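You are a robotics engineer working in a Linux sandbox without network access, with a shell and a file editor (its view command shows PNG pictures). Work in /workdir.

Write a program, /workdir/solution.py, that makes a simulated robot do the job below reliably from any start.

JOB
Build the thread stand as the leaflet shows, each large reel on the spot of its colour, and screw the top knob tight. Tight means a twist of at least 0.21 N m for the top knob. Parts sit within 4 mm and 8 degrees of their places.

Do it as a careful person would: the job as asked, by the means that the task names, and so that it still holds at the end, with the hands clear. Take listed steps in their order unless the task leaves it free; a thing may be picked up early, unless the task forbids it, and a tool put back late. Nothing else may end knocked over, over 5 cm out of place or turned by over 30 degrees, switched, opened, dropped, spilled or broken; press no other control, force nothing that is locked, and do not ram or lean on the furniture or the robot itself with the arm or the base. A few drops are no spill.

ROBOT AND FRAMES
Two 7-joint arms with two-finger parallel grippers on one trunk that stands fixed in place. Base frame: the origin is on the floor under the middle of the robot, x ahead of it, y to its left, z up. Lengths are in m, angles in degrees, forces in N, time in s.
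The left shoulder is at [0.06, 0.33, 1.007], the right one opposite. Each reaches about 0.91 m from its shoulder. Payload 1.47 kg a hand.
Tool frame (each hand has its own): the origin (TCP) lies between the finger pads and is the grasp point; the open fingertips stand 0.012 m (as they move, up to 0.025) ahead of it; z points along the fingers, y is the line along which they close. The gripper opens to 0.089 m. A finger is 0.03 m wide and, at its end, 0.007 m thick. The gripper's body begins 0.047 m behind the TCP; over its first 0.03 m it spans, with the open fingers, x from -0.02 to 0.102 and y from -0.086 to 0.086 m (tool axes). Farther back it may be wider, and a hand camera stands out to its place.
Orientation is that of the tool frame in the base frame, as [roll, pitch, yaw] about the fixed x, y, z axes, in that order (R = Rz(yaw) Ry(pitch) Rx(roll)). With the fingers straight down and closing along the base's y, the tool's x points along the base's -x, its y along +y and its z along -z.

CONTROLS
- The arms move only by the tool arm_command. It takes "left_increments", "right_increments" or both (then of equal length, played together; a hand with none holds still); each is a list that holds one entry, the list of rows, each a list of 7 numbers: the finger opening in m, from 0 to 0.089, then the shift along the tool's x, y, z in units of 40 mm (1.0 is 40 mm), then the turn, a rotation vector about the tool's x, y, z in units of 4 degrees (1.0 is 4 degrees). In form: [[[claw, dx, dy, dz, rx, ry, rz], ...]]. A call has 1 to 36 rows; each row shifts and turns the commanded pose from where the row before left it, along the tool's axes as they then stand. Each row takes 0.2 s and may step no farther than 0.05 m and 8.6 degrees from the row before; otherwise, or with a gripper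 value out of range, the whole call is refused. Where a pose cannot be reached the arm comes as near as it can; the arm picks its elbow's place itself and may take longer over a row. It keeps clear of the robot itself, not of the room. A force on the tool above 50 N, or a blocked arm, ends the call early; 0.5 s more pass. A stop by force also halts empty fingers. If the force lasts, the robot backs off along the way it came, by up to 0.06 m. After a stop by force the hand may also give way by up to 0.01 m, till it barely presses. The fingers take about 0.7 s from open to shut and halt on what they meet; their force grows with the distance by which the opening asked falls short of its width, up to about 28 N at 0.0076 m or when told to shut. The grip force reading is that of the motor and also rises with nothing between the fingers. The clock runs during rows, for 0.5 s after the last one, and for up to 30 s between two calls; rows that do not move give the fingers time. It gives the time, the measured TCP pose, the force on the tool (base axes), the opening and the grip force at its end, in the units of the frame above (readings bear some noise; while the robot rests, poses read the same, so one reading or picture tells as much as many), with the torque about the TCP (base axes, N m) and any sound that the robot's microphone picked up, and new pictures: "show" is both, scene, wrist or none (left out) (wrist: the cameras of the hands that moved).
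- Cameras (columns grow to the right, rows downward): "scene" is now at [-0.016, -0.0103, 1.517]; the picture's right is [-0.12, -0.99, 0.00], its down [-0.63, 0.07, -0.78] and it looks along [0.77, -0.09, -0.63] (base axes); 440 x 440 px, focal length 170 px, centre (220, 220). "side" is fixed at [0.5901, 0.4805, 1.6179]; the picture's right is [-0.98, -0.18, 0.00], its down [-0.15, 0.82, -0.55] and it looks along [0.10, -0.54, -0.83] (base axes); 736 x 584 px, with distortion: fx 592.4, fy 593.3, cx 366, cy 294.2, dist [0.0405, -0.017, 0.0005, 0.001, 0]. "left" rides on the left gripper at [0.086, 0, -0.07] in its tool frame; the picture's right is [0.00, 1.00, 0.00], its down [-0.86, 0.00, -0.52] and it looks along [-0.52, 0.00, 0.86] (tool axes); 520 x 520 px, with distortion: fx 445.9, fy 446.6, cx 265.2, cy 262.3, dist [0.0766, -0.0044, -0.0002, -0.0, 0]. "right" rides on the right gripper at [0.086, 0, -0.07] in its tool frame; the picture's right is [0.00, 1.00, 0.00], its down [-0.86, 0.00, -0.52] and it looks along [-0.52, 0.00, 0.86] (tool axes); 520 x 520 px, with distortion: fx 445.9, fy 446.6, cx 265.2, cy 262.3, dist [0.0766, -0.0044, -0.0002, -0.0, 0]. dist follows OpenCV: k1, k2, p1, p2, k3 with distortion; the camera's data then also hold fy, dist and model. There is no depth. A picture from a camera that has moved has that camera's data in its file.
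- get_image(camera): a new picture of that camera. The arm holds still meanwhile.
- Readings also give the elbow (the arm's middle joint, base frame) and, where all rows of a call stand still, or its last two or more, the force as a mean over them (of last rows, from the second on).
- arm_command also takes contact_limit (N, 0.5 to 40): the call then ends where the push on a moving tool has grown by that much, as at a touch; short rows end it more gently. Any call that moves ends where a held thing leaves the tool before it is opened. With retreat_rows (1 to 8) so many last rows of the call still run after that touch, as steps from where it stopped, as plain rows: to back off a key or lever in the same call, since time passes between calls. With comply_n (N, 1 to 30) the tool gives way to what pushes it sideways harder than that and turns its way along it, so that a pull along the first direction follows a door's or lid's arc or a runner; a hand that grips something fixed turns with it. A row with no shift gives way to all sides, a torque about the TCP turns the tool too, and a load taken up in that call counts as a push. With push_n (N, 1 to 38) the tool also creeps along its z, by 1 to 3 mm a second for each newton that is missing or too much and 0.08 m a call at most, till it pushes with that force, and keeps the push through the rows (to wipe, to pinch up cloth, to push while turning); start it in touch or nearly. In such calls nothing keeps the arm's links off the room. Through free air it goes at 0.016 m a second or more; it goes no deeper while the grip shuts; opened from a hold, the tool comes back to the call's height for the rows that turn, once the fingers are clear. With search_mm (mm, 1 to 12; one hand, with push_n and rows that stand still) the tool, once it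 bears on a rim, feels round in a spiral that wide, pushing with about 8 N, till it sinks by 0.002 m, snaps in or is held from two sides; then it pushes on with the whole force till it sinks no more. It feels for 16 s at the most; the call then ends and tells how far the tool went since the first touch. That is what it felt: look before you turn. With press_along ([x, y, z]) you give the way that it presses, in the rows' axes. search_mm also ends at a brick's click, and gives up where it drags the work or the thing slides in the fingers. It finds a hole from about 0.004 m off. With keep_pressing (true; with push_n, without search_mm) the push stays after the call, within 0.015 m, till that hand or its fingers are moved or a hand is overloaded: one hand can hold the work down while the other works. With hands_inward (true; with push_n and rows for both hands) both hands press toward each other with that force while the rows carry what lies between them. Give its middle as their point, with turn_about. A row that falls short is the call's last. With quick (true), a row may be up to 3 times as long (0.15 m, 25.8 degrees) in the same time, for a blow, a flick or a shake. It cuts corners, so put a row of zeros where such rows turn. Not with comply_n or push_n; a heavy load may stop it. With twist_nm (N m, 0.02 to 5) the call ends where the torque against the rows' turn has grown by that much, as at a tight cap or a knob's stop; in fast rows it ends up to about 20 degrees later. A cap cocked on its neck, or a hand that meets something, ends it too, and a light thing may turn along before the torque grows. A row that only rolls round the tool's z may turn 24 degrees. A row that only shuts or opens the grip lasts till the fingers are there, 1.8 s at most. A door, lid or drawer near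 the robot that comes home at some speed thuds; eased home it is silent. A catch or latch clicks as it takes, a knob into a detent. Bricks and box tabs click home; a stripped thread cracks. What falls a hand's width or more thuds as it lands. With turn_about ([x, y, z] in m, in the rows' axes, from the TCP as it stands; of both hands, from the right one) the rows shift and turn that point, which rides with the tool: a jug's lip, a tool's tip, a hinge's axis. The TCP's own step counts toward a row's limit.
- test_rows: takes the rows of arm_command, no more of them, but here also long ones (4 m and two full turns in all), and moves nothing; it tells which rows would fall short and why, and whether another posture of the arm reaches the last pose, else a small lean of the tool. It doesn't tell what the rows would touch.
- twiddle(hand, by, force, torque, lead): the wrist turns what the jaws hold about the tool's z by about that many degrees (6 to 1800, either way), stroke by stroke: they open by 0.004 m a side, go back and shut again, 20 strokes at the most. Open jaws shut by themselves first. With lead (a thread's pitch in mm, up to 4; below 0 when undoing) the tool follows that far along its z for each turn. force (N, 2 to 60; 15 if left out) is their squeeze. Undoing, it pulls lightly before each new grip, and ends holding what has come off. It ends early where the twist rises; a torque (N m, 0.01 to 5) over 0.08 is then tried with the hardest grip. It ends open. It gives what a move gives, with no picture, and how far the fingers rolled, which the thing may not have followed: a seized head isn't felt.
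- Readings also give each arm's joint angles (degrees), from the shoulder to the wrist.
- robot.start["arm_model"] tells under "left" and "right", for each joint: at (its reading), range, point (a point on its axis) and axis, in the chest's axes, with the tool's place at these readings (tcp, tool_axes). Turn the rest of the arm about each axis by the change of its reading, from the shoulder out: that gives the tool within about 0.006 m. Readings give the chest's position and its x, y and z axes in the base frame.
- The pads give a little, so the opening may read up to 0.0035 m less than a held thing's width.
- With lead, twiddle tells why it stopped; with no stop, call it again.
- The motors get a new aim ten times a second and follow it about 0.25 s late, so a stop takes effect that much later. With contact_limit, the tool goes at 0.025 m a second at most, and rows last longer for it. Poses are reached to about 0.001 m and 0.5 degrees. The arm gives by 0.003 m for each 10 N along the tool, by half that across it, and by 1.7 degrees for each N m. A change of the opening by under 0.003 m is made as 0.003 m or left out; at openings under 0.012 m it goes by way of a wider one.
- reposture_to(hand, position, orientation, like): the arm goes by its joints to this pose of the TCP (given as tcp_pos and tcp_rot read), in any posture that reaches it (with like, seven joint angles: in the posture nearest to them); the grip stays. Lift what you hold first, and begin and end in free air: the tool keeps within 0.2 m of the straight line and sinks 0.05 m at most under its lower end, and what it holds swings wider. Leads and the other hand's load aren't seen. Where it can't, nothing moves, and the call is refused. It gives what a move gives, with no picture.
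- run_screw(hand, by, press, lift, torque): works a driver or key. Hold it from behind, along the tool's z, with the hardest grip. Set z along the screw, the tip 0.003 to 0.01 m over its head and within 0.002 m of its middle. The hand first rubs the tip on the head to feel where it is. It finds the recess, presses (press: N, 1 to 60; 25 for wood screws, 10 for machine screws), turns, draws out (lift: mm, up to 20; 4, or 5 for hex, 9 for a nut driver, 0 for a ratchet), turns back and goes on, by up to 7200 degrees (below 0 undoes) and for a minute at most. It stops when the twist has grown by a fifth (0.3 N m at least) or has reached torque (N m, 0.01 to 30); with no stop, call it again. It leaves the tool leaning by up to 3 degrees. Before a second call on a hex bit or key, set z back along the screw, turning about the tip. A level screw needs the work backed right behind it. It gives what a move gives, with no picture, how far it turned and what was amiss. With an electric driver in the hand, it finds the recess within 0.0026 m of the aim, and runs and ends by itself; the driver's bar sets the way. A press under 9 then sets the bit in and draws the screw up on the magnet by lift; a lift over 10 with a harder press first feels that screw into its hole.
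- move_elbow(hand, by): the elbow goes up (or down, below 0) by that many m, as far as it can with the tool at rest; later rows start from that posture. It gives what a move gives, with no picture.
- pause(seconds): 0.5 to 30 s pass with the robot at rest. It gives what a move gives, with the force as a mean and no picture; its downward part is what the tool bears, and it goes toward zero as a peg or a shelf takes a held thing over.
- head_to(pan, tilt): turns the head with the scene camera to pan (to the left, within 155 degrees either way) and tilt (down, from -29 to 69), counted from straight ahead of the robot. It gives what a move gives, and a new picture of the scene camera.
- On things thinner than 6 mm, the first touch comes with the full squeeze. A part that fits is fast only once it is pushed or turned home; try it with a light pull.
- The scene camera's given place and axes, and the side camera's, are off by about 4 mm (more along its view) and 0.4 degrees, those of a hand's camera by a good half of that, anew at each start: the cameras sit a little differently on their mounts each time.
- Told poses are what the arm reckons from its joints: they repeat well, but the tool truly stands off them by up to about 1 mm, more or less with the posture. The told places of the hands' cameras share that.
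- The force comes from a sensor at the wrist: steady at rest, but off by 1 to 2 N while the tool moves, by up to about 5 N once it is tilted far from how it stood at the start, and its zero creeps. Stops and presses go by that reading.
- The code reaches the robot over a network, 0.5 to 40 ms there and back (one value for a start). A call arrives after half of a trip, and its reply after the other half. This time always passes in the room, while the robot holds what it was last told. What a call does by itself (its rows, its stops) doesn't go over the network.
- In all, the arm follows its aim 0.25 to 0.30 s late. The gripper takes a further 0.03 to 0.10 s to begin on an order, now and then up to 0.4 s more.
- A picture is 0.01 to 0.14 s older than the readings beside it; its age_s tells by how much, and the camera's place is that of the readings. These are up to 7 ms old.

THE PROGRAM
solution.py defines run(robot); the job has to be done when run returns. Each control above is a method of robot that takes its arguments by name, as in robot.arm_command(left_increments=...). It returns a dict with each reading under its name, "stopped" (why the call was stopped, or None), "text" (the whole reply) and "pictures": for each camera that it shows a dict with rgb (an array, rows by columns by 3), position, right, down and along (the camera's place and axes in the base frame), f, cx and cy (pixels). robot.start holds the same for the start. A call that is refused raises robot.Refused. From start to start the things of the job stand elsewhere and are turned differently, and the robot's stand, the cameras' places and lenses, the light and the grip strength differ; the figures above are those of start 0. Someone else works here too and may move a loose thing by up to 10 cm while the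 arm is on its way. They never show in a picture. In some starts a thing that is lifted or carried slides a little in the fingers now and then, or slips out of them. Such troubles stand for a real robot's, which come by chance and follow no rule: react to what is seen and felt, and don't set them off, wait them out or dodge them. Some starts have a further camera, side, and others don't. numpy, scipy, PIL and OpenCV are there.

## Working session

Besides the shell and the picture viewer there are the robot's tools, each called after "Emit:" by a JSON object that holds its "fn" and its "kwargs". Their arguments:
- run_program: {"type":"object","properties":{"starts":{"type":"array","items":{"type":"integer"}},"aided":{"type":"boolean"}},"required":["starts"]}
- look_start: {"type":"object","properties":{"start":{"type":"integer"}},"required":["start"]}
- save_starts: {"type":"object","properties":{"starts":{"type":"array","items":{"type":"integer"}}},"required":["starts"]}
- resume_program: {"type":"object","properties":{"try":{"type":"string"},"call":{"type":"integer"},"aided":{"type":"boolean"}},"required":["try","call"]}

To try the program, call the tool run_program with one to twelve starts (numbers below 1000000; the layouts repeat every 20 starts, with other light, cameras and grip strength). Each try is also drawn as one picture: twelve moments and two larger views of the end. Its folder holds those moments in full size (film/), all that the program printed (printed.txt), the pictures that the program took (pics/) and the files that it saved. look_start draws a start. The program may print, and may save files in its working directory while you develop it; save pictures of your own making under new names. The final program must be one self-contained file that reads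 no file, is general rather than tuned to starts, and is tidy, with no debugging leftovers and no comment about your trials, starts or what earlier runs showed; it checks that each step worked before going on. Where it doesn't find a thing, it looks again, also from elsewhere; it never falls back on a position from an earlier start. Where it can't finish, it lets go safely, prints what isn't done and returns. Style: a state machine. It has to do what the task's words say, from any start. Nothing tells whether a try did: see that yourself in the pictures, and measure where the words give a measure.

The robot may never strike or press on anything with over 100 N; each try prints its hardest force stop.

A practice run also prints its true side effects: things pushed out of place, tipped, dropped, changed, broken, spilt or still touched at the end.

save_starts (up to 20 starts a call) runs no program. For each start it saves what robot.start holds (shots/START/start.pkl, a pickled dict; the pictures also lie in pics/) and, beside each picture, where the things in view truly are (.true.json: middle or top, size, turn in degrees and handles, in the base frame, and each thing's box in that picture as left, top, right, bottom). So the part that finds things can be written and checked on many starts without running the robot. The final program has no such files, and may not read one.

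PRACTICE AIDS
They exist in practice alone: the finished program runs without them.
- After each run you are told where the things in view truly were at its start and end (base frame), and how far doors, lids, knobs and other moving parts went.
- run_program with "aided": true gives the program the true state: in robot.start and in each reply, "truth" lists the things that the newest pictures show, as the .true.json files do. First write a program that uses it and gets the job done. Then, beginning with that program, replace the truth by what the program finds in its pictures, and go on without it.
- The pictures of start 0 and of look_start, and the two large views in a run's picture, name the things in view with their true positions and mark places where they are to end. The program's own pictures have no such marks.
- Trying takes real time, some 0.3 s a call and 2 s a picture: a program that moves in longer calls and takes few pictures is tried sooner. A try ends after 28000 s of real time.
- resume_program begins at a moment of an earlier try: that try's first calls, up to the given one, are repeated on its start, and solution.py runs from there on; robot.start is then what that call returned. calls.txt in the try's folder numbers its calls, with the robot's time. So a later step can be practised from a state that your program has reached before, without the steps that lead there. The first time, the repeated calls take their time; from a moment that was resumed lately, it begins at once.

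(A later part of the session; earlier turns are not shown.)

```bash
cd /workdir && cat src/f_job.py
```

```text
# ---------------------------------------------------------------- the job

LOOKOUTS = [(0.75, 0), (0.7, 0.25), (0.7, -0.25), (0.6, 0.13), (0.6, -0.13), (0.6, 0.4), (0.6, -0.4),
            (0.88, 0.17), (0.88, -0.17), (0.8, 0.45), (0.8, -0.45), (0.45, 0.25), (0.45, -0.25)]
SURVEY_HEIGHT, SURVEY_DISTANCE = 1.2, 0.45
THREAD_PITCH, THREAD_LENGTH = 1.0 * MM, 6.5 * MM
TIGHTENING_TWIST, TIGHT = 0.31, 0.245
KNOB_FACET = 30
MOST_SLIDE = 20 * MM                    # how far a part may have slid down in the fingers unseen
MOST_SETBACKS, MOST_CHOICES, MOST_DEAD_ENDS = 20, 70, 2


class Job:
    """The state machine.  Each state is a method that does one step, checks it, and returns the next state."""

    def __init__(self, robot):
        self.robot, self.scene = robot, Scene()
        self.arms = [Arm(robot, 'left'), Arm(robot, 'right')]
        self.planner = Planner(self.scene, self.arms)
        self.move, self.choices, self.setbacks, self.surveys, self.dead_ends = None, 0, 0, 0, 0
        self.stand_in_doubt, self.knob_twist = False, 0.0

    def run(self):
        state = self.prepare
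        while state:
            try:
                state = state()
            except (Setback, self.robot.Refused) as trouble:
                print(f'Setback: {trouble}')
                self.setbacks += 1
                if self.move and not isinstance(trouble, Slip):
                    self.move.arm.failed.append(self.move.stance)
                state = self.recover if self.setbacks < MOST_SETBACKS else self.finish

    # what several states need

    def park(self, arm):
        if not arm.resting:
            self.fly(arm, arm.rest)

    def rise(self, arm):
        """Takes an empty hand high above all things, and nearer to its shoulder if the arm would fall short."""
        for spare in (0, 0.05, 0.1, 0.2):
            high = self.planner.aloft(arm, arm.stance, spare)
            try:
                if high[2] > arm.stance[2] + 5 * MM:
                    self.planner.go(arm, high)
                return
            except OutOfReach:
                arm.draw_back()
        raise Setback(f'the {arm.side} hand cannot rise')

    def fly(self, arm, stance):
        """Takes an empty hand up and over to a place high above this stance."""
        self.rise(arm)
        try:
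            arm.reposture(self.planner.aloft(arm, stance))
        except self.robot.Refused:
            self.planner.go(arm, self.planner.aloft(arm, stance))

    def travel(self, arm, stance, opening):
        """Takes an empty hand to this stance, with the other out of its way."""
        for other in self.arms:
            if other is not arm:
                self.park(other)
        self.fly(arm, stance)
        if abs(opening - arm.opening) > MM:
            arm.set_fingers(opening)
        if length((stance - arm.stance)[:3]) > 3 * MM:
            self.planner.go(arm, stance)

    def look_at(self, point, distance, **choice):
        arm, stance = self.planner.lookout(point, distance, **choice)
        if not arm:
            return None
        self.travel(arm, stance, WIDE_OPEN)
        return arm.look()

    def look_down(self, xy):
        return self.look_at(np.r_[xy, self.scene.level or SURVEY_HEIGHT - SURVEY_DISTANCE], SURVEY_DISTANCE)

    def keep_track(self, view, but=None):
        """Notes what a picture shows of the stand and the loose things; returns whether the stand shows."""
        shows = self.scene.track_stand(view)
        self.scene.track_loose(view, but)
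        return shows

    def grasp_stance(self, site):
        """The stance in which the fingers have the planned hold on the part at site."""
        move, handle = self.move, site.handle(self.move.side)
        heading = min(self.planner.headings(handle), key=lambda h: abs(wrap(h - move.stance[3])))
        move.stance = stances_at(handle, np.array([heading]), move.pitch, anchor(handle.shape, move.pitch, handle.tilt > 20))[0]
        return move.stance

    def placing_stance(self):
        """The stance, near the present heading, in which the held part has its goal's pose."""
        arm, goal = self.move.arm, self.move.goal
        heading = arm.stance_of(arm.pose)[3]
        if goal.seat and goal.shape.period:
            heading += wrap(goal.pose.yaw - arm.held.pose.yaw, goal.shape.period)
        return stances_at(goal, np.array([heading]), pitch_of(arm.grip), arm.grip.p)[0]

    def hover(self, stance):
        return raised(stance, self.planner.lift(self.move.goal) if self.move.goal.seat else OVER_BOARD)

    def measure_grip(self, view):
        """Measures how the part lies in the fingers, where it may have slid or swung."""
        arm, thing = self.move.arm, self.move.thing
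        others, pad = self.scene.others(thing), arm.pose.carry(UP * 10 * MM)
        fit = view.fit(thing, others, 3 * MM, (3 * MM, 2, 4))
        if fit.score < 0.68:
            fits = []
            for pitch, sunk in itertools.product(range(-24, 25, 6), np.array([-3, 3, 9, 15]) * MM):
                swung = Pose(pad, Rotation.from_rotvec(pitch * arm.pose.R[:, 1], degrees=True).as_matrix())
                guess = Thing(thing.kind, (swung @ thing.pose.shifted(-pad)).shifted(-sunk * UP))
                fits.append(view.fit(guess, others, 8 * MM, (4 * MM, 4, 4), (9, 5)))
            fits = [view.fit(Thing(thing.kind, rough.pose), others, 0, (4 * MM, 4, 4))
                    for rough in sorted(fits, key=lambda rough: -rough.score)[:6]]
            fit = max([fit, *fits], key=lambda one: one.score + 0.02 * (one is fit)
                      - 0.006 * angle_between(one.pose.axis, thing.pose.axis))
        if fit.score > 0.45:
            thing.pose = fit.pose
            arm.hold(thing)

    # getting ready

    def prepare(self):
        """Turns both hands so that their cameras face the work."""
        for arm in self.arms * 2:
            if not arm.resting:
                try:
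                    arm.reposture(arm.rest)
                except self.robot.Refused:
                    continue
        if not all(arm.resting for arm in self.arms):
            print('The arms cannot get ready.')
            return self.finish
        return self.find_base

    def find_base(self):
        """Finds the base, and by its size in the picture the height of the board."""
        scene = self.scene
        for xy in LOOKOUTS:
            view = self.look_down(xy)
            anywhere = np.arange(0.6, 0.93, 0.008), Finder.UPRIGHT, lambda xy: True
            found = view and Finder(view, []).find(['base'], [anywhere], (0.02, 0.2, 5))
            view = found and self.look_at(found[0].pose.p, 0.4)
            fit = view and view.fit(found[0], [], 8 * MM, (0.02, 0.1, 5))
            if fit and fit.score > 0.6:
                scene.level = fit.pose.p[2]
                scene.add([Thing('base', Pose(fit.pose.p, turn('z', fit.pose.yaw)))])
                return self.survey
        print('The base is nowhere to be seen.')
        return self.finish

    def find_stand(self):
        """Finds the stand again after it was moved."""
        for offset in [(0, 0), *polar(0.08, np.arange(0, 360, 90))]:
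            view = self.look_down(self.scene.base.pose.p[:2] + offset)
            if view and any(self.scene.track_stand(view, reach, yaw) for reach, yaw in ((0.01, 4), (0.13, 30))):
                self.keep_track(view)
                self.stand_in_doubt = False
                return self.choose
        print('The stand is nowhere to be seen.')
        return self.finish

    def survey(self):
        """Looks for the missing parts, first where they were last seen and then all over the board."""
        scene = self.scene
        near = [scene.last_seen[kind][:2] for kind in scene.missing if kind in scene.last_seen]
        places = sorted(LOOKOUTS, key=lambda xy: length(xy - near[0])) if near else LOOKOUTS
        for count, xy in enumerate(near + places):
            close = count < len(near) and self.look_at(np.r_[xy, scene.level], 0.33)
            view = close or self.look_down(xy)
            if view:
                if self.keep_track(view) is False:
                    scene.track_stand(view, 0.13, 30)
                postures = [Finder.LYING, Finder.UPRIGHT + Finder.INVERTED] if near or count > 3 or self.surveys else []
                scene.discover(view, postures + [Finder.LEANING] * (count < len(near) or self.surveys > 0))
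            if not scene.missing:
                return self.examine
        self.surveys, scene.phantoms = self.surveys + 1, []
        if self.surveys < 2:
            return self.survey
        print('Not found: ' + ', '.join(scene.missing))
        return self.finish

    def examine(self):
        """Looks closely at one end of each part that seems to lie on its side, to tell its top from its bottom."""
        scene = self.scene
        for thing in scene.loose:
            if 20 < thing.tilt < 160:
                view = self.look_at(thing.middle, 0.2, headings=self.planner.headings(thing), tilts=(60, 0, 55, 10))
                fit = view and view.fit(thing, scene.others(thing), 10 * MM, (3 * MM, 8, 10))
                if fit and fit.score > 0.5:
                    thing.pose = fit.pose
                    if view.is_flipped(thing, scene.others(thing)):
                        thing.pose = thing.flipped().pose
                elif fit and fit.in_view > 0.6:
                    scene.dismiss(thing)
        return self.choose

    # choosing

    def choose(self):
        """Decides on the next move: to draw the stand into reach, or to fill a seat of the leaflet's next step."""
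        scene, planner = self.scene, self.planner
        self.move, self.choices = None, self.choices + 1
        if self.choices > MOST_CHOICES:
            return self.finish
        if self.stand_in_doubt:
            return self.find_stand
        if scene.missing:
            return self.survey
        self.surveys = 0
        if not scene.open_seats():
            return self.inspect
        if planner.screwing_stretch(scene.base.pose.p[None, :2])[0] > FULL_STRETCH - 5 * MM:
            self.move = planner.drawing_move()
        else:
            self.move = planner.seating_move(scene.open_seats()[0])
        return self.approach if self.move else self.rethink

    def rethink(self):
        """With no move in sight, forgets the loose things, so that they are looked for anew."""
        scene = self.scene
        self.dead_ends += 1
        if self.dead_ends > MOST_DEAD_ENDS:
            print('No way to go on was found.')
            return self.finish
        for thing in scene.loose:
            scene.dismiss(thing)
        for arm in self.arms:
            arm.failed.clear()
        return self.choose

    # one move

    def approach(self):
        """Stops just short of the part and makes sure that it is still there, which way up, and not yet in its place."""
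        scene, arm, thing = self.scene, self.move.arm, self.move.thing
        opening = thing.handle(self.move.side).shape.grip + PLAY * (1 + (thing is scene.base))
        self.travel(arm, raised(self.grasp_stance(thing), standoff(thing)), opening)
        view = arm.look()
        shows = self.keep_track(view, but=thing)
        if thing in scene.stand:
            self.stand_in_doubt = not shows
            return self.grasp if shows else self.choose
        fit = view.fit(thing, scene.others(thing), 6 * MM, (3 * MM, 0.3 if thing.tilt < 3 else 4, 5))
        if fit.score < 0.5:
            scene.dismiss(thing)
            return self.choose
        planned, thing.pose = thing.pose, fit.pose
        if not 20 < thing.tilt < 160 and view.is_flipped(thing, scene.others(thing)):
            thing.pose = thing.flipped().pose
        if angle_between(thing.pose.axis, planned.axis) > 12 or thing.kind != 'knob' and scene.take_seat(thing):
            return self.choose
        return self.grasp

    def grasp(self):
        arm, thing = self.move.arm, self.move.thing
        stance = self.grasp_stance(thing)
        arm.nudge(raised(stance, standoff(thing)), 1.2 * MM)
        if arm.descend(standoff(thing)) and arm.pose.p[2] > stance[2] + 3 * MM:
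            raise Setback(f'the fingers met something above the {thing.kind}')
        arm.set_fingers(0)
        if not -6 * MM < arm.gap - thing.handle(self.move.side).shape.grip < 4 * MM:
            raise Setback(f'the fingers did not get the {thing.kind}')
        if thing in self.scene.stand:
            return self.draw
        aside, axis = arm.pose.R[:, 1], thing.pose.axis
        R = thing.pose.R if self.move.side else swing(axis, axis - aside * (aside @ axis)) @ thing.pose.R
        thing.pose = Pose(thing.middle + aside * (aside @ (arm.pose.p - thing.middle)) - R @ thing.shape.middle, R)
        arm.hold(thing)
        return self.shift if self.move.side else self.carry

    def draw(self):
        """Slides the stand over the board."""
        arm, base, goal = self.move.arm, self.scene.base, self.move.goal
        start = arm.pose.p
        self.stand_in_doubt = True
        arm.follow([arm.stance + np.r_[(goal.pose.p - self.move.thing.pose.p)[:2], 0, 0, 0]], 10 * MM)
        self.scene.move_stand(base.pose, base.pose.shifted(arm.pose.p - start))
        arm.let_go(2 * PLAY)
        arm.move([raised(arm.stance, standoff(self.move.thing))])
        return self.choose

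    def shift(self):
        """Lays a part that is held by its ends down where it can be taken round its middle."""
        arm = self.move.arm
        self.planner.go(arm, raised(self.grasp_stance(self.move.goal), OVER_BOARD))
        arm.descend(OVER_BOARD + 6 * MM)
        return self.release

    def carry(self):
        move, planner = self.move, self.planner
        stance = planner.placing_stance(move.arm, move.goal)
        if stance is None:
            raise Setback(f'there is no room to put down the {move.thing.kind}')
        move.stance = stance
        planner.go(move.arm, self.hover(stance), to_stand=bool(move.goal.seat))
        return self.align

    def align(self):
        """Measures the held part and its seat in one picture and brings the one over the other."""
        scene, arm, goal = self.scene, self.move.arm, self.move.goal
        for _ in range(4):
            view = arm.look()
            self.measure_grip(view)
            if goal.seat:
                shows = scene.track_stand(view)
                if goal.seat.on_post and goal.kind != 'knob':
                    shows = scene.track_stud(view) or shows
                if shows is False:
                    self.stand_in_doubt = True
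                    raise Setback('the stand is not where it was')
                goal.pose = scene.seat_pose(goal.seat)
            hover = self.hover(self.placing_stance())
            off = hover - arm.stance_of(arm.pose)
            arm.nudge(hover, 0.5 * MM if goal.seat else 2 * MM)
            if length(off[:2]) < 3 * MM and length(off[3:]) < 2:
                return self.lower
        raise Setback(f'the {goal.kind} cannot be brought over its place')

    def lower(self):
        """Lowers the part by touch until it bears on its seat, feeling for the hole if it is held up at the tip."""
        move, arm, goal = self.move, self.move.arm, self.move.goal
        threaded = goal.seat and goal.kind == 'knob'
        above, seated = arm.stance, self.placing_stance()[2] + (THREAD_LENGTH if threaded else 0)
        for force in (4, 7, 7, 7, 7):
            before = arm.pose.p[2]
            touched = arm.descend(arm.stance[2] - seated + 8 * MM, force)
            short, stuck = arm.pose.p[2] - seated, before - arm.pose.p[2] < 1.5 * MM
            if threaded and short < THREAD_LENGTH / 2:
                return self.screw
            if not threaded and short < (MOST_SLIDE if stuck else 5 * MM):
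                if touched and abs(short) < 5 * MM and goal.tilt < 20:
                    self.scene.relevel(short)
                return self.release
            if stuck and goal.seat:
                arm.feel_in(2 * MM if goal.seat.on_post else 4 * MM, 6)
        arm.move([raised(arm.stance, above[2] - arm.stance[2])], 10 * MM)
        move.lowerings += 1
        if move.lowerings > 1:
            raise Setback(f'the {goal.kind} does not go down to its place')
        return self.align

    def screw(self):
        """Takes the knob square, starts it on its thread under a light push, and turns it until the twist rises."""
        arm, square = self.move.arm, self.grasp_stance(self.move.thing)
        if length((square - arm.stance)[:3]) > 3 * MM or abs(square[4] - arm.stance[4]) > 4:
            arm.let_go()
            arm.move([square], 5 * MM)
            arm.set_fingers(0)
        arm.held = None
        arm.roll(64, 8, push_n=4)
        for _ in range(3):
            if arm.twiddle(900, THREAD_PITCH, TIGHTENING_TWIST):
                break
        return self.test_knob

    def test_knob(self):
        """Measures the twist that the knob withstands.  The fingers hold best on its flats, so they sweep over one."""
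        arm = self.move.arm
        for _ in range(3):
            slack = arm.twist
            arm.set_fingers(0)
            for _ in range(0, KNOB_FACET + 6, 3):
                arm.roll(3, 0.5)
                self.knob_twist = max(self.knob_twist, arm.twist - slack)
                if self.knob_twist > TIGHT:
                    return self.release
            arm.twiddle(540, THREAD_PITCH, TIGHTENING_TWIST)
        return self.release

    def release(self):
        """Lets go, draws back, and checks that the part sits where it should."""
        scene, arm, thing, goal = self.scene, self.move.arm, self.move.thing, self.move.goal
        arm.let_go()
        place = scene.seat_pose(goal.seat) if goal.seat else goal.pose
        thing.pose = Pose(place.p, swing(thing.pose.axis, place.axis) @ thing.pose.R)
        arm.move([raised(arm.stance, standoff(goal))])
        view = arm.look()
        thing.seat = goal.seat
        self.keep_track(view, but=thing)
        fit = view.fit(thing, scene.others(thing), 5 * MM, (10 * MM, 1, 4))
        if self.knob_twist > TIGHT:
            print('The top knob is tight.')
        elif fit.score < 0.45:
            scene.forget(thing)
        else:
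            thing.pose, thing.seat = fit.pose, None
            scene.take_seat(thing)
        return self.choose

    # troubles and the end

    def recover(self):
        """After a setback: puts back what is still held, frees the hand, and forgets what is no longer sure."""
        scene, move = self.scene, self.move
        self.move = None
        for arm in self.arms:
            if arm.held and not arm.has_slipped:
                self.move = self.planner.putting_back(arm)
                if self.move:
                    return self.carry
                self.put_down(arm)
            elif arm.held or arm.opening == 0:
                arm.let_go()
            if move and move.arm is arm:
                if move.thing in scene.loose:
                    scene.forget(move.thing)
                arm.follow([raised(arm.stance, 20 * MM)])
        return self.choose if scene.base else self.find_base

    def put_down(self, arm):
        arm.descend(arm.stance[2] - self.scene.level)
        arm.let_go()

    def inspect(self):
        """Looks the finished stand over."""
        scene = self.scene
        view = self.look_at(scene.base.pose.carry(UP * COLUMN_TOP), 0.3)
        if view:
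            scene.track_stand(view)
            for thing in scene.others(scene.base):
                fit = view.fit(thing, scene.others(thing), 3 * MM, (2 * MM, 0.5, 4))
                if fit.in_view > 0.6 and fit.score < 0.3:
                    print(f'The {thing.seat.name} no longer shows in its place.')
        return self.finish

    def finish(self):
        """Lets go of everything, takes the hands clear and tells what is not done."""
        for arm in self.arms:
            try:
                if arm.held and not arm.has_slipped:
                    self.put_down(arm)
                elif arm.held or arm.opening == 0:
                    arm.let_go()
                self.park(arm)
            except (Setback, self.robot.Refused) as trouble:
                print(f'The {arm.side} arm stays where it is: {trouble}')
        undone = [seat.name for step in self.scene.open_seats() for seat in step]
        undone += ['tightening the knob'] if self.knob_twist < TIGHT else []
        print('Not done: ' + ', '.join(undone) if undone else f'The stand is built; its knob takes {self.knob_twist:.2f} N m.')


def run(robot):
    Job(robot).run()
```

```bash
cd /workdir && sed -n 330,343p src/a_shapes.py; sed -n 1,165p src/b_vision.py
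```

```text
        spine = self.pose.carry(np.outer(np.linspace(0.1, 0.9, 4), UP * shape.top))
        bulge = shape.radius * np.sin(np.radians(self.tilt)) + 0.1 * shape.top * abs(self.pose.axis[2])
        return np.c_[spine + UP * bulge, np.full(len(spine), shape.radius)]

    def overlaps(self, other):
        """Whether the two would have to share the same room."""
        def enters(a, b):
            ring = [(0, 0), *polar(0.7 * a.shape.radius, np.arange(0, 360, 45))]
            core = [(*xy, share * a.shape.face) for xy in ring for share in (0.2, 0.5, 0.8)]
            x, y, z = (b.pose.inverse() @ a.pose).carry(core).T
            return any(((np.hypot(x, y) < 0.9 * radius) & (np.abs(z / top - 0.5) < 0.4)).any()
                       for _, _, top, radius in b.shape.pillars if radius > 10 * MM)
        near = length(self.middle - other.middle) < self.shape.bound + other.shape.bound
        return near and (enters(self, other) or enters(other, self))


# ---------------------------------------------------------------- seeing

FINGER_OUTLINE = MM * np.array([
    [(12.5, 44.2, 10.6), (-11.5, 44.2, 10.6)], [(-13.85, 44.2, 6), (-13.85, 44.2, -13)],
    [(15.6, 51.8, 8), (15.6, 51.8, 2)], [(15.6, 47.5, 10.55), (15.6, 51.5, 10.55)]])


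def fingertip(gap):
    """How far the fingertips stand ahead of the TCP at this opening."""
    return 25 * MM - 44 * MM * (1 - np.sqrt(1 - ((gap / 2 - 12 * MM) / (44 * MM)) ** 2))


def finger_shape(gap):
    """Both fingers, a little larger than life, as they hide things from the hand's camera."""
    tip, solids = fingertip(gap), []
    for side in (-1, 1):
        solids += block(tip - 70 * MM, tip + 3 * MM, 18.5 * MM, 10 * MM, 'finger', (0, side * (gap / 2 + 7.5 * MM)))
        solids += block(tip - 70 * MM, tip - 33 * MM, 17 * MM, 14 * MM, 'finger', (0, side * (gap / 2 + 22 * MM)))
    return Shape(solids)


def tint(rgb):
    """Colours in a form that depends little on the light."""
    total = rgb.sum(-1, keepdims=True) + 3
    return np.concatenate([rgb / total, 0.12 * np.log(total)], -1)


@dataclass
class Edges:
    """The edge points of a shape that a picture should show; bare are those whose change of colour is unsure."""
    points: np.ndarray
    normals: np.ndarray
    change: np.ndarray
    weight: np.ndarray
    bare: np.ndarray


@dataclass
class Fit:
    """A pose; the share of its visible edges that the picture bears out, in all and in the direction where that
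    is least; their number; and how much of the shape is in view."""
    pose: Pose
    score: float = 0.0
    least: float = 0.0
    support: int = 0
    in_view: float = 0.0

    @property
    def evidence(self):
        return self.support * (1 - 0.45 / max(self.score, 0.01))


class View:
    """One picture of a hand's camera, with the pose of that hand."""

    def __init__(self, picture, tool, gap, mount):
        self.tool, self.fingers = tool, finger_shape(gap)
        self.eye = np.array(picture['position'], float) + tool.R @ mount
        u, _, vt = np.linalg.svd(np.array([picture['right'], picture['down'], picture['along']], float))
        self.axes = u @ vt
        self.focal = np.array([picture['f'], picture.get('fy', picture['f'])], float)
        self.centre = np.array([picture['cx'], picture['cy']], float)
        self.k1, self.k2 = picture.get('dist', (0.0, 0.0))[:2]
        self.image = cv2.GaussianBlur(np.asarray(picture['rgb'], np.float32), (0, 0), 0.7)
        self.size = np.array(self.image.shape[1::-1])
        self.slopes = self.gradients(self.image)

    def project(self, points):
        q = (np.asarray(points, float) - self.eye) @ self.axes.T
        n = q[..., :2] / np.maximum(q[..., 2:], 1e-3)
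        r2 = np.minimum((n * n).sum(-1, keepdims=True), 2)
        return n * (1 + self.k1 * r2 + self.k2 * r2 * r2) * self.focal + self.centre

    def rays(self, pixels):
        n = seen = (np.asarray(pixels, float) - self.centre) / self.focal
        for _ in range(4):
            r2 = np.minimum((n * n).sum(-1, keepdims=True), 2)
            n = seen / (1 + self.k1 * r2 + self.k2 * r2 * r2)
        return unit(np.concatenate([n, np.ones_like(n[..., :1])], -1) @ self.axes)

    def on_plane(self, pixels, z):
        rays = self.rays(pixels)
        return self.eye + rays * (z - self.eye[2]) / np.minimum(rays[..., 2:], -0.2)

    def inside(self, pixels, border=3):
        return ((pixels > border) & (pixels < self.size - 1 - border)).all(-1)

    def scale(self, point):
        """Metres to the pixel at this point."""
        return length(point - self.eye) / self.focal[0]

    @staticmethod
    def gradients(image):
        return [cv2.Sobel(image, cv2.CV_32F, dx, 1 - dx, scale=1 / 8) for dx in (1, 0)]

    @staticmethod
    def sample(image, pixels):
        grid = np.asarray(pixels, np.float32).reshape(len(pixels), -1, 2)
        return cv2.remap(image, grid, None, cv2.INTER_LINEAR).reshape(*pixels.shape[:-1], -1)

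    def across(self, pose, points, tangents):
        """The pixels of these points of an outline, and the directions across it in the picture."""
        pixels = self.project(pose.carry(points))
        return pixels, unit(self.project(pose.carry(points + 1e-4 * tangents)) - pixels)[:, ::-1] * (1, -1)

    def render(self, pixels, things, fingers=True):
        """Depth, material and rough colour at these pixels, and the index of the thing there (-1 for none)."""
        rays = self.rays(pixels)
        depth, owner = np.full(len(rays), np.inf), np.full(len(rays), -1)
        material, light = np.zeros(len(rays), int), np.ones(len(rays))
        for i, (shape, pose) in enumerate([(t.shape, t.pose) for t in things] + [(self.fingers, self.tool)] * fingers):
            toward = pose.carry(shape.middle) - self.eye
            near = np.flatnonzero(toward @ toward - (rays @ toward) ** 2 < shape.bound ** 2)
            if len(near):
                d, m, normal, in_bore = shape.cast((self.eye - pose.p) @ pose.R, rays[near] @ pose.R)
                front = d < depth[near]
                at = near[front]
                depth[at], material[at], owner[at] = d[front], m[front], i
                light[at] = (np.clip(0.48 + 0.56 * normal @ pose.R[2], 0.3, 1) * np.where(in_bore, 0.6, 1))[front]
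        return depth, material, PALETTE[material] * light[:, None], owner

    def edges(self, thing, others, spacing):
        """The edges of thing that are not hidden, and their share of those that it would show alone."""
        pose, scale = thing.pose, self.scale(thing.middle)
        points, tangents = thing.shape.outline((self.eye - pose.p) @ pose.R, spacing * scale)
        pixels, normals = self.across(pose, points, tangents)
        distance = np.linalg.norm(pose.carry(points) - self.eye, axis=1)

        def shown(which, *scenery):
            probes = np.concatenate([pixels[which] + side * normals[which] for side in (-0.7, 0.7)])
            depth, material, colour, owner = (a.reshape(2, len(which), *a.shape[1:]) for a in self.render(probes, *scenery))
            own = (owner == 0) & (np.abs(depth - distance[which]) < 25 * scale + 2 * MM)
            clear = (depth > distance[which] - 2 * scale - 0.5 * MM).any(0) & (own | (depth > distance[which])).all(0)
            change = colour[1] - colour[0]
            keep = own.any(0) & clear & (np.linalg.norm(change, axis=1) > 35)
            bare = (owner < 0) | (material == MATERIALS.index('bronze')) | thing.lying
            return which[keep], change[keep], bare.any(0)[keep]

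        alone = shown(np.arange(len(points)), [thing], False)[0]
        which, change, bare = shown(alone[self.inside(pixels[alone])], [thing, *others])
        weight = np.clip(np.linalg.norm(change, axis=1) / 120, 0.3, 1)
        return Edges(points[which], normals[which], unit(change), weight, bare), len(which) / max(len(alone), 1)

    def strength(self, edges, pixels):
        """How steeply the colour changes across each edge in the way expected, at several pixels for each."""
        right, down = (self.sample(slope, pixels) for slope in self.slopes)
        nx, ny = edges.normals.T[:, :, None, None]
        across, along = right * nx + down * ny, down * nx - right * ny
        signed = (across * edges.change[:, None]).sum(-1)
        signed = np.maximum(signed, 0.5 * np.linalg.norm(across, axis=-1) * edges.bare[:, None])
        return np.maximum(signed - 0.7 * np.linalg.norm(along, axis=-1), 0)

    def slide(self, thing, others, reach, yaw):
        """The pose of thing after the sideways shift within reach, and the turn within yaw, that suit the picture."""
        edges, _ = self.edges(thing, others, 5)
        if len(edges.points) < 8:
            return thing.pose

        def merit(pixels):
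            strength = self.strength(edges, pixels)
            return edges.weight @ (strength / (strength + 8))

        world = thing.pose.carry(edges.points)
```

```bash
cd /workdir && cat src/e_plan.py
```

```text
# ---------------------------------------------------------------- planning
# A pitch is the angle between a held part's axis and the line of the fingers.  At SIGHT_PITCH the camera
# looks straight down the bore.

SIGHT_PITCH = 47
PITCHES = np.array([wrap(pitch + quarter) for quarter in (0, 90, 180, 270) for pitch in (0, 20, 35, SIGHT_PITCH, 57, 70)])
LEAST_TILT, MOST_TILT = -45, 60
HEADINGS = np.arange(-150.0, 151, 15)
PLAY = 12 * MM                          # how much wider than a part the fingers open
OVER_BOARD, OVER_PARTS = 12 * MM, 22 * MM   # how high a part is carried
CRUISE, ALOFT = 125 * MM, 280 * MM      # how high over the board an empty hand goes by rows, and by its joints
REGRASP_COST, COST_PER_METRE = 6, 10


def anchor(shape, pitch, shallow):
    """Where in the tool's frame the middle of a part's foot is to lie.  The fingers take the end that is nearer
    to the hand; a shallow grip keeps them off the board beside a lying part."""
    sin, cos = np.sin(np.radians(pitch)), np.cos(np.radians(pitch))
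    axis, across = np.array([sin, 0, -cos]), np.array([cos, 0, sin])
    corners = np.array([(x, 0, fingertip(shape.grip)) for x in (-15 * MM, 15 * MM)])
    if cos > -0.01:
        along = (corners @ axis).min() + shape.depth - shape.height
    else:
        along = (corners @ axis).max() - shape.depth
    aside = 10 * MM * abs(sin)
    if shallow:
        aside = max(aside, (corners @ across * np.sign(sin)).max() - shape.grip / 2 + 3 * MM)
    return along * axis + aside * np.sign(sin) * across


def stances_at(thing, headings, pitch, foot):
    """The stances with these headings in which thing has this pitch and its foot at this place in the hand."""
    axis = thing.pose.axis
    lean = np.degrees(np.arctan2(polar(1, headings) @ axis[:2], axis[2]))
    stances = np.c_[np.zeros((len(headings), 3)), headings, wrap(pitch - lean)]
    stances[:, :3] = thing.pose.p - tool_axes(stances) @ foot
    return stances


def standoff(thing):
    """How far above its grip the hand is clear of the part."""
    return 45 * MM if thing.tilt > 20 else thing.shape.depth + 20 * MM


def pitch_of(grip):
    return bearing((-grip.axis[2], grip.axis[0]))


@dataclass
class Move:
    """One errand of one arm: the part, the pitch to take it at, the pose or the seat that it is to have, the
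    stance that the hand is making for, and the side from which it takes the part by its ends, if it does."""
    arm: Arm
    thing: Thing
    pitch: float
    goal: Thing
    stance: np.ndarray
    side: int = 0
    lowerings: int = 0


class Planner:
    """Chooses grasps and routes; it sees the things as upright pillars and the hand as balls."""

    def __init__(self, scene, arms):
        self.scene, self.arms = scene, arms

    def floor(self, arm, stances, balls, things, margin, level=None):
        """For each stance, the least height of the TCP at which the balls and the forearm are clear."""
        wrist = arm.wrist(stances)[:, None]
        forearm = wrist + unit(arm.shoulder - wrist) * np.arange(0, 0.25, 0.06)[:, None]
        centres = np.concatenate([stances[:, None, :3] + balls[:, :3] @ tool_axes(stances).transpose(0, 2, 1), forearm], 1)
        radii = np.r_[balls[:, 3], np.full(forearm.shape[1], 48 * MM)]
        least = np.tile((level or self.scene.level) + radii, (len(stances), 1))
        for x, y, top, radius in (pillar for thing in things for pillar in thing):
            apart = np.maximum(np.hypot(centres[..., 0] - x, centres[..., 1] - y) - radius - margin, 0)
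            least = np.where(apart < radii, np.maximum(least, top + np.sqrt(np.abs(radii ** 2 - apart ** 2))), least)
        return stances[:, 2] + (least - centres[..., 2]).max(1)

    def rate(self, arm, site, stances, without, spare=0.0):
        """The cost of each stance for taking or leaving the part at site; infinite where it can't be had."""
        shape = site.shape
        lift = np.maximum(self.lift(site), self.scene.level + CRUISE - stances[:, 2])
        stretch = np.maximum(arm.stretch(stances), arm.stretch(raised(stances, lift))) + spare
        cost = (np.maximum(stretch - 0.59, 0) / 0.04) ** 2 + np.abs(stances[:, 3] - bearing(site.middle - arm.shoulder)) / 60
        cost[(stretch > FULL_STRETCH) | (stances[:, 4] < LEAST_TILT) | (stances[:, 4] > MOST_TILT)] = np.inf
        failures = sum((np.abs(stances - stance) < (0.02, 0.02, 0.06, 20, 8)).all(1) for stance in arm.failed)
        cost += np.where(failures > 1, np.inf, REGRASP_COST * failures)
        own = [pillar for pillar in site.pillars() if site.tilt < 10 and
               (length(pillar[:2] - site.pose.p[:2]) > 20 * MM or pillar[3] > shape.grip)]
        pillars = [own] + [thing.pillars() for thing in self.scene.others(*without)
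                           if length((thing.middle - site.middle)[:2]) < 0.4]
        balls = np.unique(np.r_[hand_balls(shape.grip), hand_balls(shape.grip + PLAY)], axis=0)
        level = min(self.scene.level, site.middle[2] - shape.radius * (site.tilt > 45) - shape.middle[2] * (site.tilt <= 45))
        clear = np.flatnonzero(np.isfinite(cost))
        for margin, penalty in ((1.5 * MM, np.inf), (5 * MM, 1.5), (10 * MM, 0.5)):
            free = self.floor(arm, stances[clear], balls, pillars, margin, level) < stances[clear, 2] - MM
            cost[clear[~free]] += penalty
            clear = clear[free]
        return cost

    @staticmethod
    def headings(site):
        """The headings at which the fingers close square to the part."""
        if site.lying or site.leaning:
            along = wrap(bearing(site.pose.axis) + np.array([0, 180.0]))
            askew = np.abs(polar(1, HEADINGS + 90) @ site.pose.axis[:2])
            return along if site.lying else np.r_[along, HEADINGS[askew < 0.12]]
        if site.kind.startswith('lying'):
            return np.array([site.pose.yaw])
        if site.kind == 'base':
            return wrap(site.pose.yaw + np.arange(0, 360.0, 90))
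        return HEADINGS

    def lift(self, site):
        """How far above site the hand has to get with the part."""
        if site.seat:
            return self.scene.one(site.seat.carrier).pose.p[2] + site.seat.tip + OVER_PARTS - site.pose.p[2]
        return standoff(site)

    def holds(self, site, *without, spare=0.0):
        """The cost of the best stance at site, and that stance, for each arm and pitch."""
        stances = np.array([stances_at(site, self.headings(site), pitch, anchor(site.shape, pitch, site.tilt > 20))
                            for pitch in PITCHES])
        cost = np.array([self.rate(arm, site, stances.reshape(-1, 5), without, spare) for arm in self.arms])
        cost = cost.reshape(len(self.arms), *stances.shape[:2])
        if site.seat:
            cost += np.abs(PITCHES - SIGHT_PITCH)[:, None] / (5 if site.seat.on_post else 25) * (site.kind != 'knob')
            cost[:, (PITCHES != 0) & (site.kind == 'knob')] = np.inf
        return cost.min(2), stances[np.arange(len(PITCHES)), cost.argmin(2)]

    def strain(self, arm, start, end, site):
        """The strain on the joints in carrying a part from start to end at site, and in leaving it there."""
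        low, hover = start + 0.6 * (end - start), raised(end, self.lift(site))
        low[2] = start[2] + OVER_BOARD
        path = [start, low, raised(low, max(hover[2] - low[2], 0)), hover, end, self.aloft(arm, end)]
        beyond = max(arm.stretch(np.linspace(path[:-1], path[1:], 12)).max() - FULL_STRETCH, 0) / (4 * MM)
        if arm.held:
            return beyond + arm.linkage.strain(arm.joints, path)
        return beyond + arm.linkage.strain(arm.upright(start), [self.aloft(arm, start), *path])

    def spots(self, thing):
        """Free places on the board for thing, the nearest first."""
        scene = self.scene
        low, high = scene.outline.min(0), scene.outline.max(0)
        grid = np.stack(np.meshgrid(*(np.arange(a, b, 20 * MM) for a, b in zip(low, high))), -1).reshape(-1, 2)
        grid = grid[scene.room(grid, scene.others(thing)) > thing.shape.bound + 8 * MM]
        grid = [xy for xy in grid if scene.inland(xy) > (thing.shape.bound if thing.tilt > 20 else thing.shape.radius)]
        return sorted(grid, key=lambda xy: length(xy - thing.middle[:2]))

    def cheapest(self, thing, sites, costs, side=0):
        """The best move to one of these sites, given the costs from there on for each site, arm and pitch."""
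        start, grasps = self.holds(thing.handle(side), thing)
        total, least, move = start + costs, np.inf, None
        for site, arm, pitch in zip(*np.unravel_index(total.argsort(axis=None)[:25], total.shape)):
            if total[site, arm, pitch] < least:
                ends = grasps[arm, pitch], self.holds(sites[site].handle(side), thing)[1][arm, pitch]
                cost = total[site, arm, pitch] + self.strain(self.arms[arm], *ends, sites[site])
                if cost < least:
                    least, move = cost, Move(self.arms[arm], thing, PITCHES[pitch], sites[site], ends[0], side)
        return move

    def next_move(self, thing, goal):
        """The first move that takes thing toward goal: straight there if one grip serves, else by way of the board."""
        end = self.holds(goal, thing)[0]
        move = self.cheapest(thing, [goal], end[None]) if thing.tilt < 20 else None
        spots = [] if move else self.spots(thing)
        if not spots:
            return move
        sites = [Thing.resting(thing.kind, xy, self.scene.level, np.eye(3)) for xy in spots[:60] + spots[60::4]]
        sites += [Thing.resting(thing.kind, xy, self.scene.level, turn('z', yaw) @ turn('y', 90))
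                  for xy in spots[:12:3] + spots[12::len(spots) // 16 + 1] for yaw in range(0, 360, 30) if thing.tilt > 20]
        costs = np.array([self.holds(site, thing, spare=8 * MM)[0] for site in sites])
        away = COST_PER_METRE * np.array([[length((site.middle - other.middle)[:2]) for other in (thing, goal)] for site in sites])
        to_go = (costs + end).min((1, 2)) + away[:, 1] / 2 + np.array([np.inf if site.lying else 0 for site in sites])
        for _ in range(3):
            onward = (costs + to_go[:, None, None]).min(0)
            to_go = np.minimum(to_go, (costs + onward).min((1, 2)) + REGRASP_COST)
        to_go = (to_go + away[:, 0])[:, None, None]
        move = self.cheapest(thing, sites, costs + to_go)
        for side in (90, -90) * thing.lying:
            if not move:
                costs = [self.holds(site.handle(side), thing)[0] if site.lying else end + np.inf for site in sites]
                move = self.cheapest(thing, sites, costs + to_go, side)
        return move

    def seating_move(self, seats):
        """The next move for these seats: the nearest part first, to the farthest seat that takes it."""
        scene = self.scene
        parts = sorted((thing for thing in scene.loose if thing.kind in [seat.kind for seat in seats]),
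                       key=lambda thing: length((thing.middle - scene.base.pose.p)[:2]))
        for thing in parts:
            goals = [Thing(seat.kind, scene.seat_pose(seat), seat) for seat in seats if seat.kind == thing.kind]
            for goal in sorted(goals, key=lambda goal: -length(goal.pose.p[:2])):
                fallen = [other for other in scene.loose if other is not thing and other.middle[2] > goal.pose.p[2]]
                move = scene.room(goal.pose.p[:2], fallen) > goal.shape.radius and self.next_move(thing, goal)
                if move:
                    return move
        crowded = np.array([parts[0].middle[:2], scene.base.pose.p[:2]])
        return self.clearing_move([thing for thing in scene.others(parts[0], *scene.stand)
                                   if scene.room(crowded[0], [thing]) < 0.08], crowded)

    def clearing_move(self, things, places):
        """A move that takes one of these things away from these places."""
        for thing in things:
            spots = [xy for xy in self.spots(thing)
                     if np.linalg.norm(places - xy, axis=1).min() > BASE_RADIUS + thing.shape.radius + 30 * MM]
            for xy in spots[:30:5]:
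                move = self.next_move(thing, Thing.resting(thing.kind, xy, self.scene.level, np.eye(3)))
                if move:
                    return move
        return None

    def drawing_move(self):
        """The move that slides the stand to where its knob is in reach, or one that clears the way for that."""
        scene = self.scene
        place, in_the_way = self.stand_place()
        if place is None:
            return None
        if in_the_way:
            return self.clearing_move(in_the_way, np.linspace(scene.base.pose.p[:2], place, 5))
        handle = max((thing for thing in scene.stand if thing is scene.base or thing.seat.on_post),
                     key=lambda thing: thing.pose.p[2])
        goal = Thing(handle.kind, handle.pose.shifted(np.r_[place - scene.base.pose.p[:2], 0]))
        cost, grasps = self.holds(handle, handle)
        cost = cost + self.holds(goal, *scene.stand)[0] + np.abs(PITCHES - SIGHT_PITCH) / 25
        arm, pitch = np.unravel_index(cost.argmin(), cost.shape)
        return Move(self.arms[arm], handle, PITCHES[pitch], goal, grasps[arm, pitch]) if np.isfinite(cost).any() else None

    def putting_back(self, arm):
        """A move that stands what the arm holds on a free spot nearby."""
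        by_its_ends = abs(arm.grip.axis[1]) > 0.5
        for xy in [] if by_its_ends else self.spots(arm.held)[:40]:
            goal = Thing.resting(arm.held.kind, xy, self.scene.level, np.eye(3))
            stance = self.placing_stance(arm, goal)
            if stance is not None:
                return Move(arm, arm.held, pitch_of(arm.grip), goal, stance)
        return None

    def placing_stance(self, arm, goal):
        """The best stance for leaving at goal what the arm holds, as it lies in the fingers now."""
        held, headings = arm.held, self.headings(goal)
        if goal.seat and held.shape.period:
            headings = wrap(arm.stance_of(arm.pose)[3] + goal.pose.yaw - held.pose.yaw + np.arange(0, 360, 90))
        stances = stances_at(goal, headings, pitch_of(arm.grip), arm.grip.p)
        cost = self.rate(arm, goal, stances, [held])
        for i in np.flatnonzero(cost < cost.min() + 5):
            cost[i] += self.strain(arm, arm.stance, stances[i], goal)
        return stances[cost.argmin()] if np.isfinite(cost).any() else None

    def screwing_stretch(self, centres):
        """How far the nearer arm has to stretch to screw the knob onto a stand at each of these places."""
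        height = self.scene.level + STUD_TOP + OVER_PARTS + anchor(SHAPES['knob'], 0, False)[2]
        stances = np.c_[centres, np.tile((height, 0, 0), (len(centres), 1))]
        return np.min([arm.stretch(stances) for arm in self.arms], axis=0)

    def stand_place(self):
        """Where to draw the stand so that the knob is in reach, and the loose things that are in the way there."""
        scene, here = self.scene, self.scene.base.pose.p[:2]
        steps = np.arange(-0.3, 0.3, 5 * MM)
        places = here + np.stack(np.meshgrid(steps, steps), -1).reshape(-1, 2)
        places = places[self.screwing_stretch(places) < FULL_STRETCH - 15 * MM]
        overhang = np.array([max(BASE_RADIUS - 10 * MM - scene.inland(xy), 0) for xy in places])
        places, overhang = places[overhang < BASE_RADIUS / 3], overhang[overhang < BASE_RADIUS / 3]
        if not len(places):
            return None, []
        way = np.linspace(here, places, 8)[1:]
        room = np.array([scene.room(way, [thing]).min(0) for thing in scene.loose] + [np.ones(len(places))]) - BASE_RADIUS
        cost = (100 * (room < 8 * MM).sum(0) + np.maximum(0.04 - room.min(0), 0) / 0.02 + overhang / 0.01
                + self.screwing_stretch(places) / 0.03 + np.linalg.norm(places - here, axis=1) / 0.1)
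        best = cost.argmin()
        return places[best], [thing for thing, gap in zip(scene.loose, room[:, best]) if gap < 8 * MM]

    def lookout(self, point, distance, headings=HEADINGS, tilts=(CAMERA_TILT, 40, 50, 60), arms=None):
        """An arm and a stance in which its camera looks at point from this far, if there is one."""
        stances = np.array([(0, 0, 0, heading, tilt) for heading in headings for tilt in tilts], float)
        axes = tool_axes(stances)
        sight = axes @ (turn('y', -CAMERA_TILT) @ UP)
        stances[:, :3] = point - distance * sight - axes @ CAMERA_PLACE
        options = []
        for arm in arms or self.arms:
            free = arm.stretch(stances) < FULL_STRETCH - 5 * MM
            if self.scene.level:
                pillars = [thing.pillars() for thing in self.scene.things]
                free &= self.floor(arm, stances, hand_balls(WIDE_OPEN), pillars, 20 * MM) < stances[:, 2] - 20 * MM
            cost = (np.abs(stances[:, 4] - tilts[0]) / 20 + np.abs(stances[:, 3] - bearing(point - arm.shoulder)) / 60
                    + arm.stretch(stances) / 0.2 + 0.5 * arm.resting)
            options += [(c, arm, stance) for c, stance in zip(cost[free], stances[free])]
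        return min(options, key=lambda option: option[0], default=(0, None, None))[1:]

    def part_floor(self, arm, stances, pillars):
        """For each stance, the least height of the TCP at which the held part is carried."""
        shape, axes = arm.held.shape, tool_axes(stances)
        ends = stances[:, None, :3] + arm.grip.carry([(0, 0, 0), shape.middle, UP * shape.top]) @ axes.transpose(0, 2, 1)
        bottom = ends[..., 2].min(1) - shape.radius * np.linalg.norm((axes @ arm.grip.axis)[:, :2], axis=1)
        apart = np.linalg.norm(ends[:, :, None, :2] - pillars[:, :2], axis=-1).min(1) - pillars[:, 3] - shape.radius
        under = np.where(apart < 12 * MM, pillars[:, 2] + OVER_PARTS, self.scene.level + OVER_BOARD)
        return stances[:, 2] - bottom + under.max(1)

    def aloft(self, arm, stance, spare=0.0):
        """The nearest stance with the same turn of the hand that is high above all things and in reach."""
        if not self.scene.level:
            return stance
        inward = np.r_[unit((arm.shoulder - stance[:3])[:2]), 0, 0, 0]
        stances = raised(stance, max(self.scene.level + ALOFT - stance[2], 0)) + np.outer(np.arange(0, 0.3, 0.01), inward)
        return stances[np.argmax(arm.stretch(stances) < max(FULL_STRETCH - spare, arm.stretch(stances).min() + MM))]

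    def route(self, arm, end, to_stand=False):
        """Stances that lead to above end.  An empty hand keeps high; a part is carried low, and over free board."""
        scene, start = self.scene, arm.stance
        pillars = [thing.pillars() for thing in scene.others(arm.held)]
        balls = hand_balls(arm.gap if arm.held else max(arm.gap, arm.opening))
        aside = np.r_[polar(1, bearing(end - start) + 90), 0, 0, 0]
        bends = itertools.product(((0.5, 0.5), (0.1, 0.1), (0.9, 0.9), (0.1, 0.9)), (-0.12, -0.08, -0.04, 0.04, 0.08, 0.12))
        options = []
        for shares, swerve in [((0.5, 0.5), 0), *bends]:
            knots = np.array([start, *(start + share * (end - start) + swerve * aside for share in shares), end])
            gone = np.r_[0, np.cumsum(np.linalg.norm(np.diff(knots[:, :2], axis=0), axis=1) + 1e-6)]
            count = int(max(gone[-1] / (18 * MM if arm.held else 29 * MM), length((end - start)[3:]) / 7.4)) + 2
            path = np.linspace(start, end, count)
            path[:, :2] = np.transpose([np.interp(np.linspace(0, gone[-1], count), gone, k) for k in knots.T[:2]])
            if arm.held:
                least = np.maximum(self.floor(arm, path, balls, pillars, 8 * MM) + 5 * MM,
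                                   self.part_floor(arm, path, np.concatenate(pillars)))
                near = np.linalg.norm(path[:, :2] - scene.base.pose.p[:2], axis=1) < BASE_RADIUS
                least = np.maximum(least, end[2] * (near & to_stand))
            elif scene.level:
                least = np.maximum(self.floor(arm, path, balls, pillars, 20 * MM) + 20 * MM, path[:, 2])
                least = np.maximum(least, (scene.level + CRUISE) * (gone[-1] > 0.05))
            else:
                least = path[:, 2].copy()
            least = np.maximum(least, np.maximum(np.r_[least[1:], end[2]], np.r_[start[2], least[:-1]]))
            path[:, 2] = np.minimum(np.maximum.accumulate(least), np.maximum.accumulate(least[::-1])[::-1])
            cost = 1000 * max(arm.stretch(path).max() - FULL_STRETCH - 3 * MM, 0)
            if arm.held:
                off_board = np.array([scene.inland(xy) < 0 for xy in path[:, :2]])
                over_parts = scene.room(path[:, :2], scene.others(arm.held, *scene.stand)) < arm.held.shape.radius + 10 * MM
                cost += gone[-1] * np.mean(1 + (path[:, 2] - scene.level) / 0.03 + 8 * off_board + 6 * over_parts)
            options.append((cost, list(path)))
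            if not cost:
                break
        return min(options, key=lambda option: option[0])[1]

    def go(self, arm, end, to_stand=False):
        """Takes the hand to end; it comes to rest above end before it goes down."""
        path = self.route(arm, end, to_stand)
        arm.move(path)
        if path[-1][2] > end[2] + 0.5 * MM:
            arm.move([end])
```

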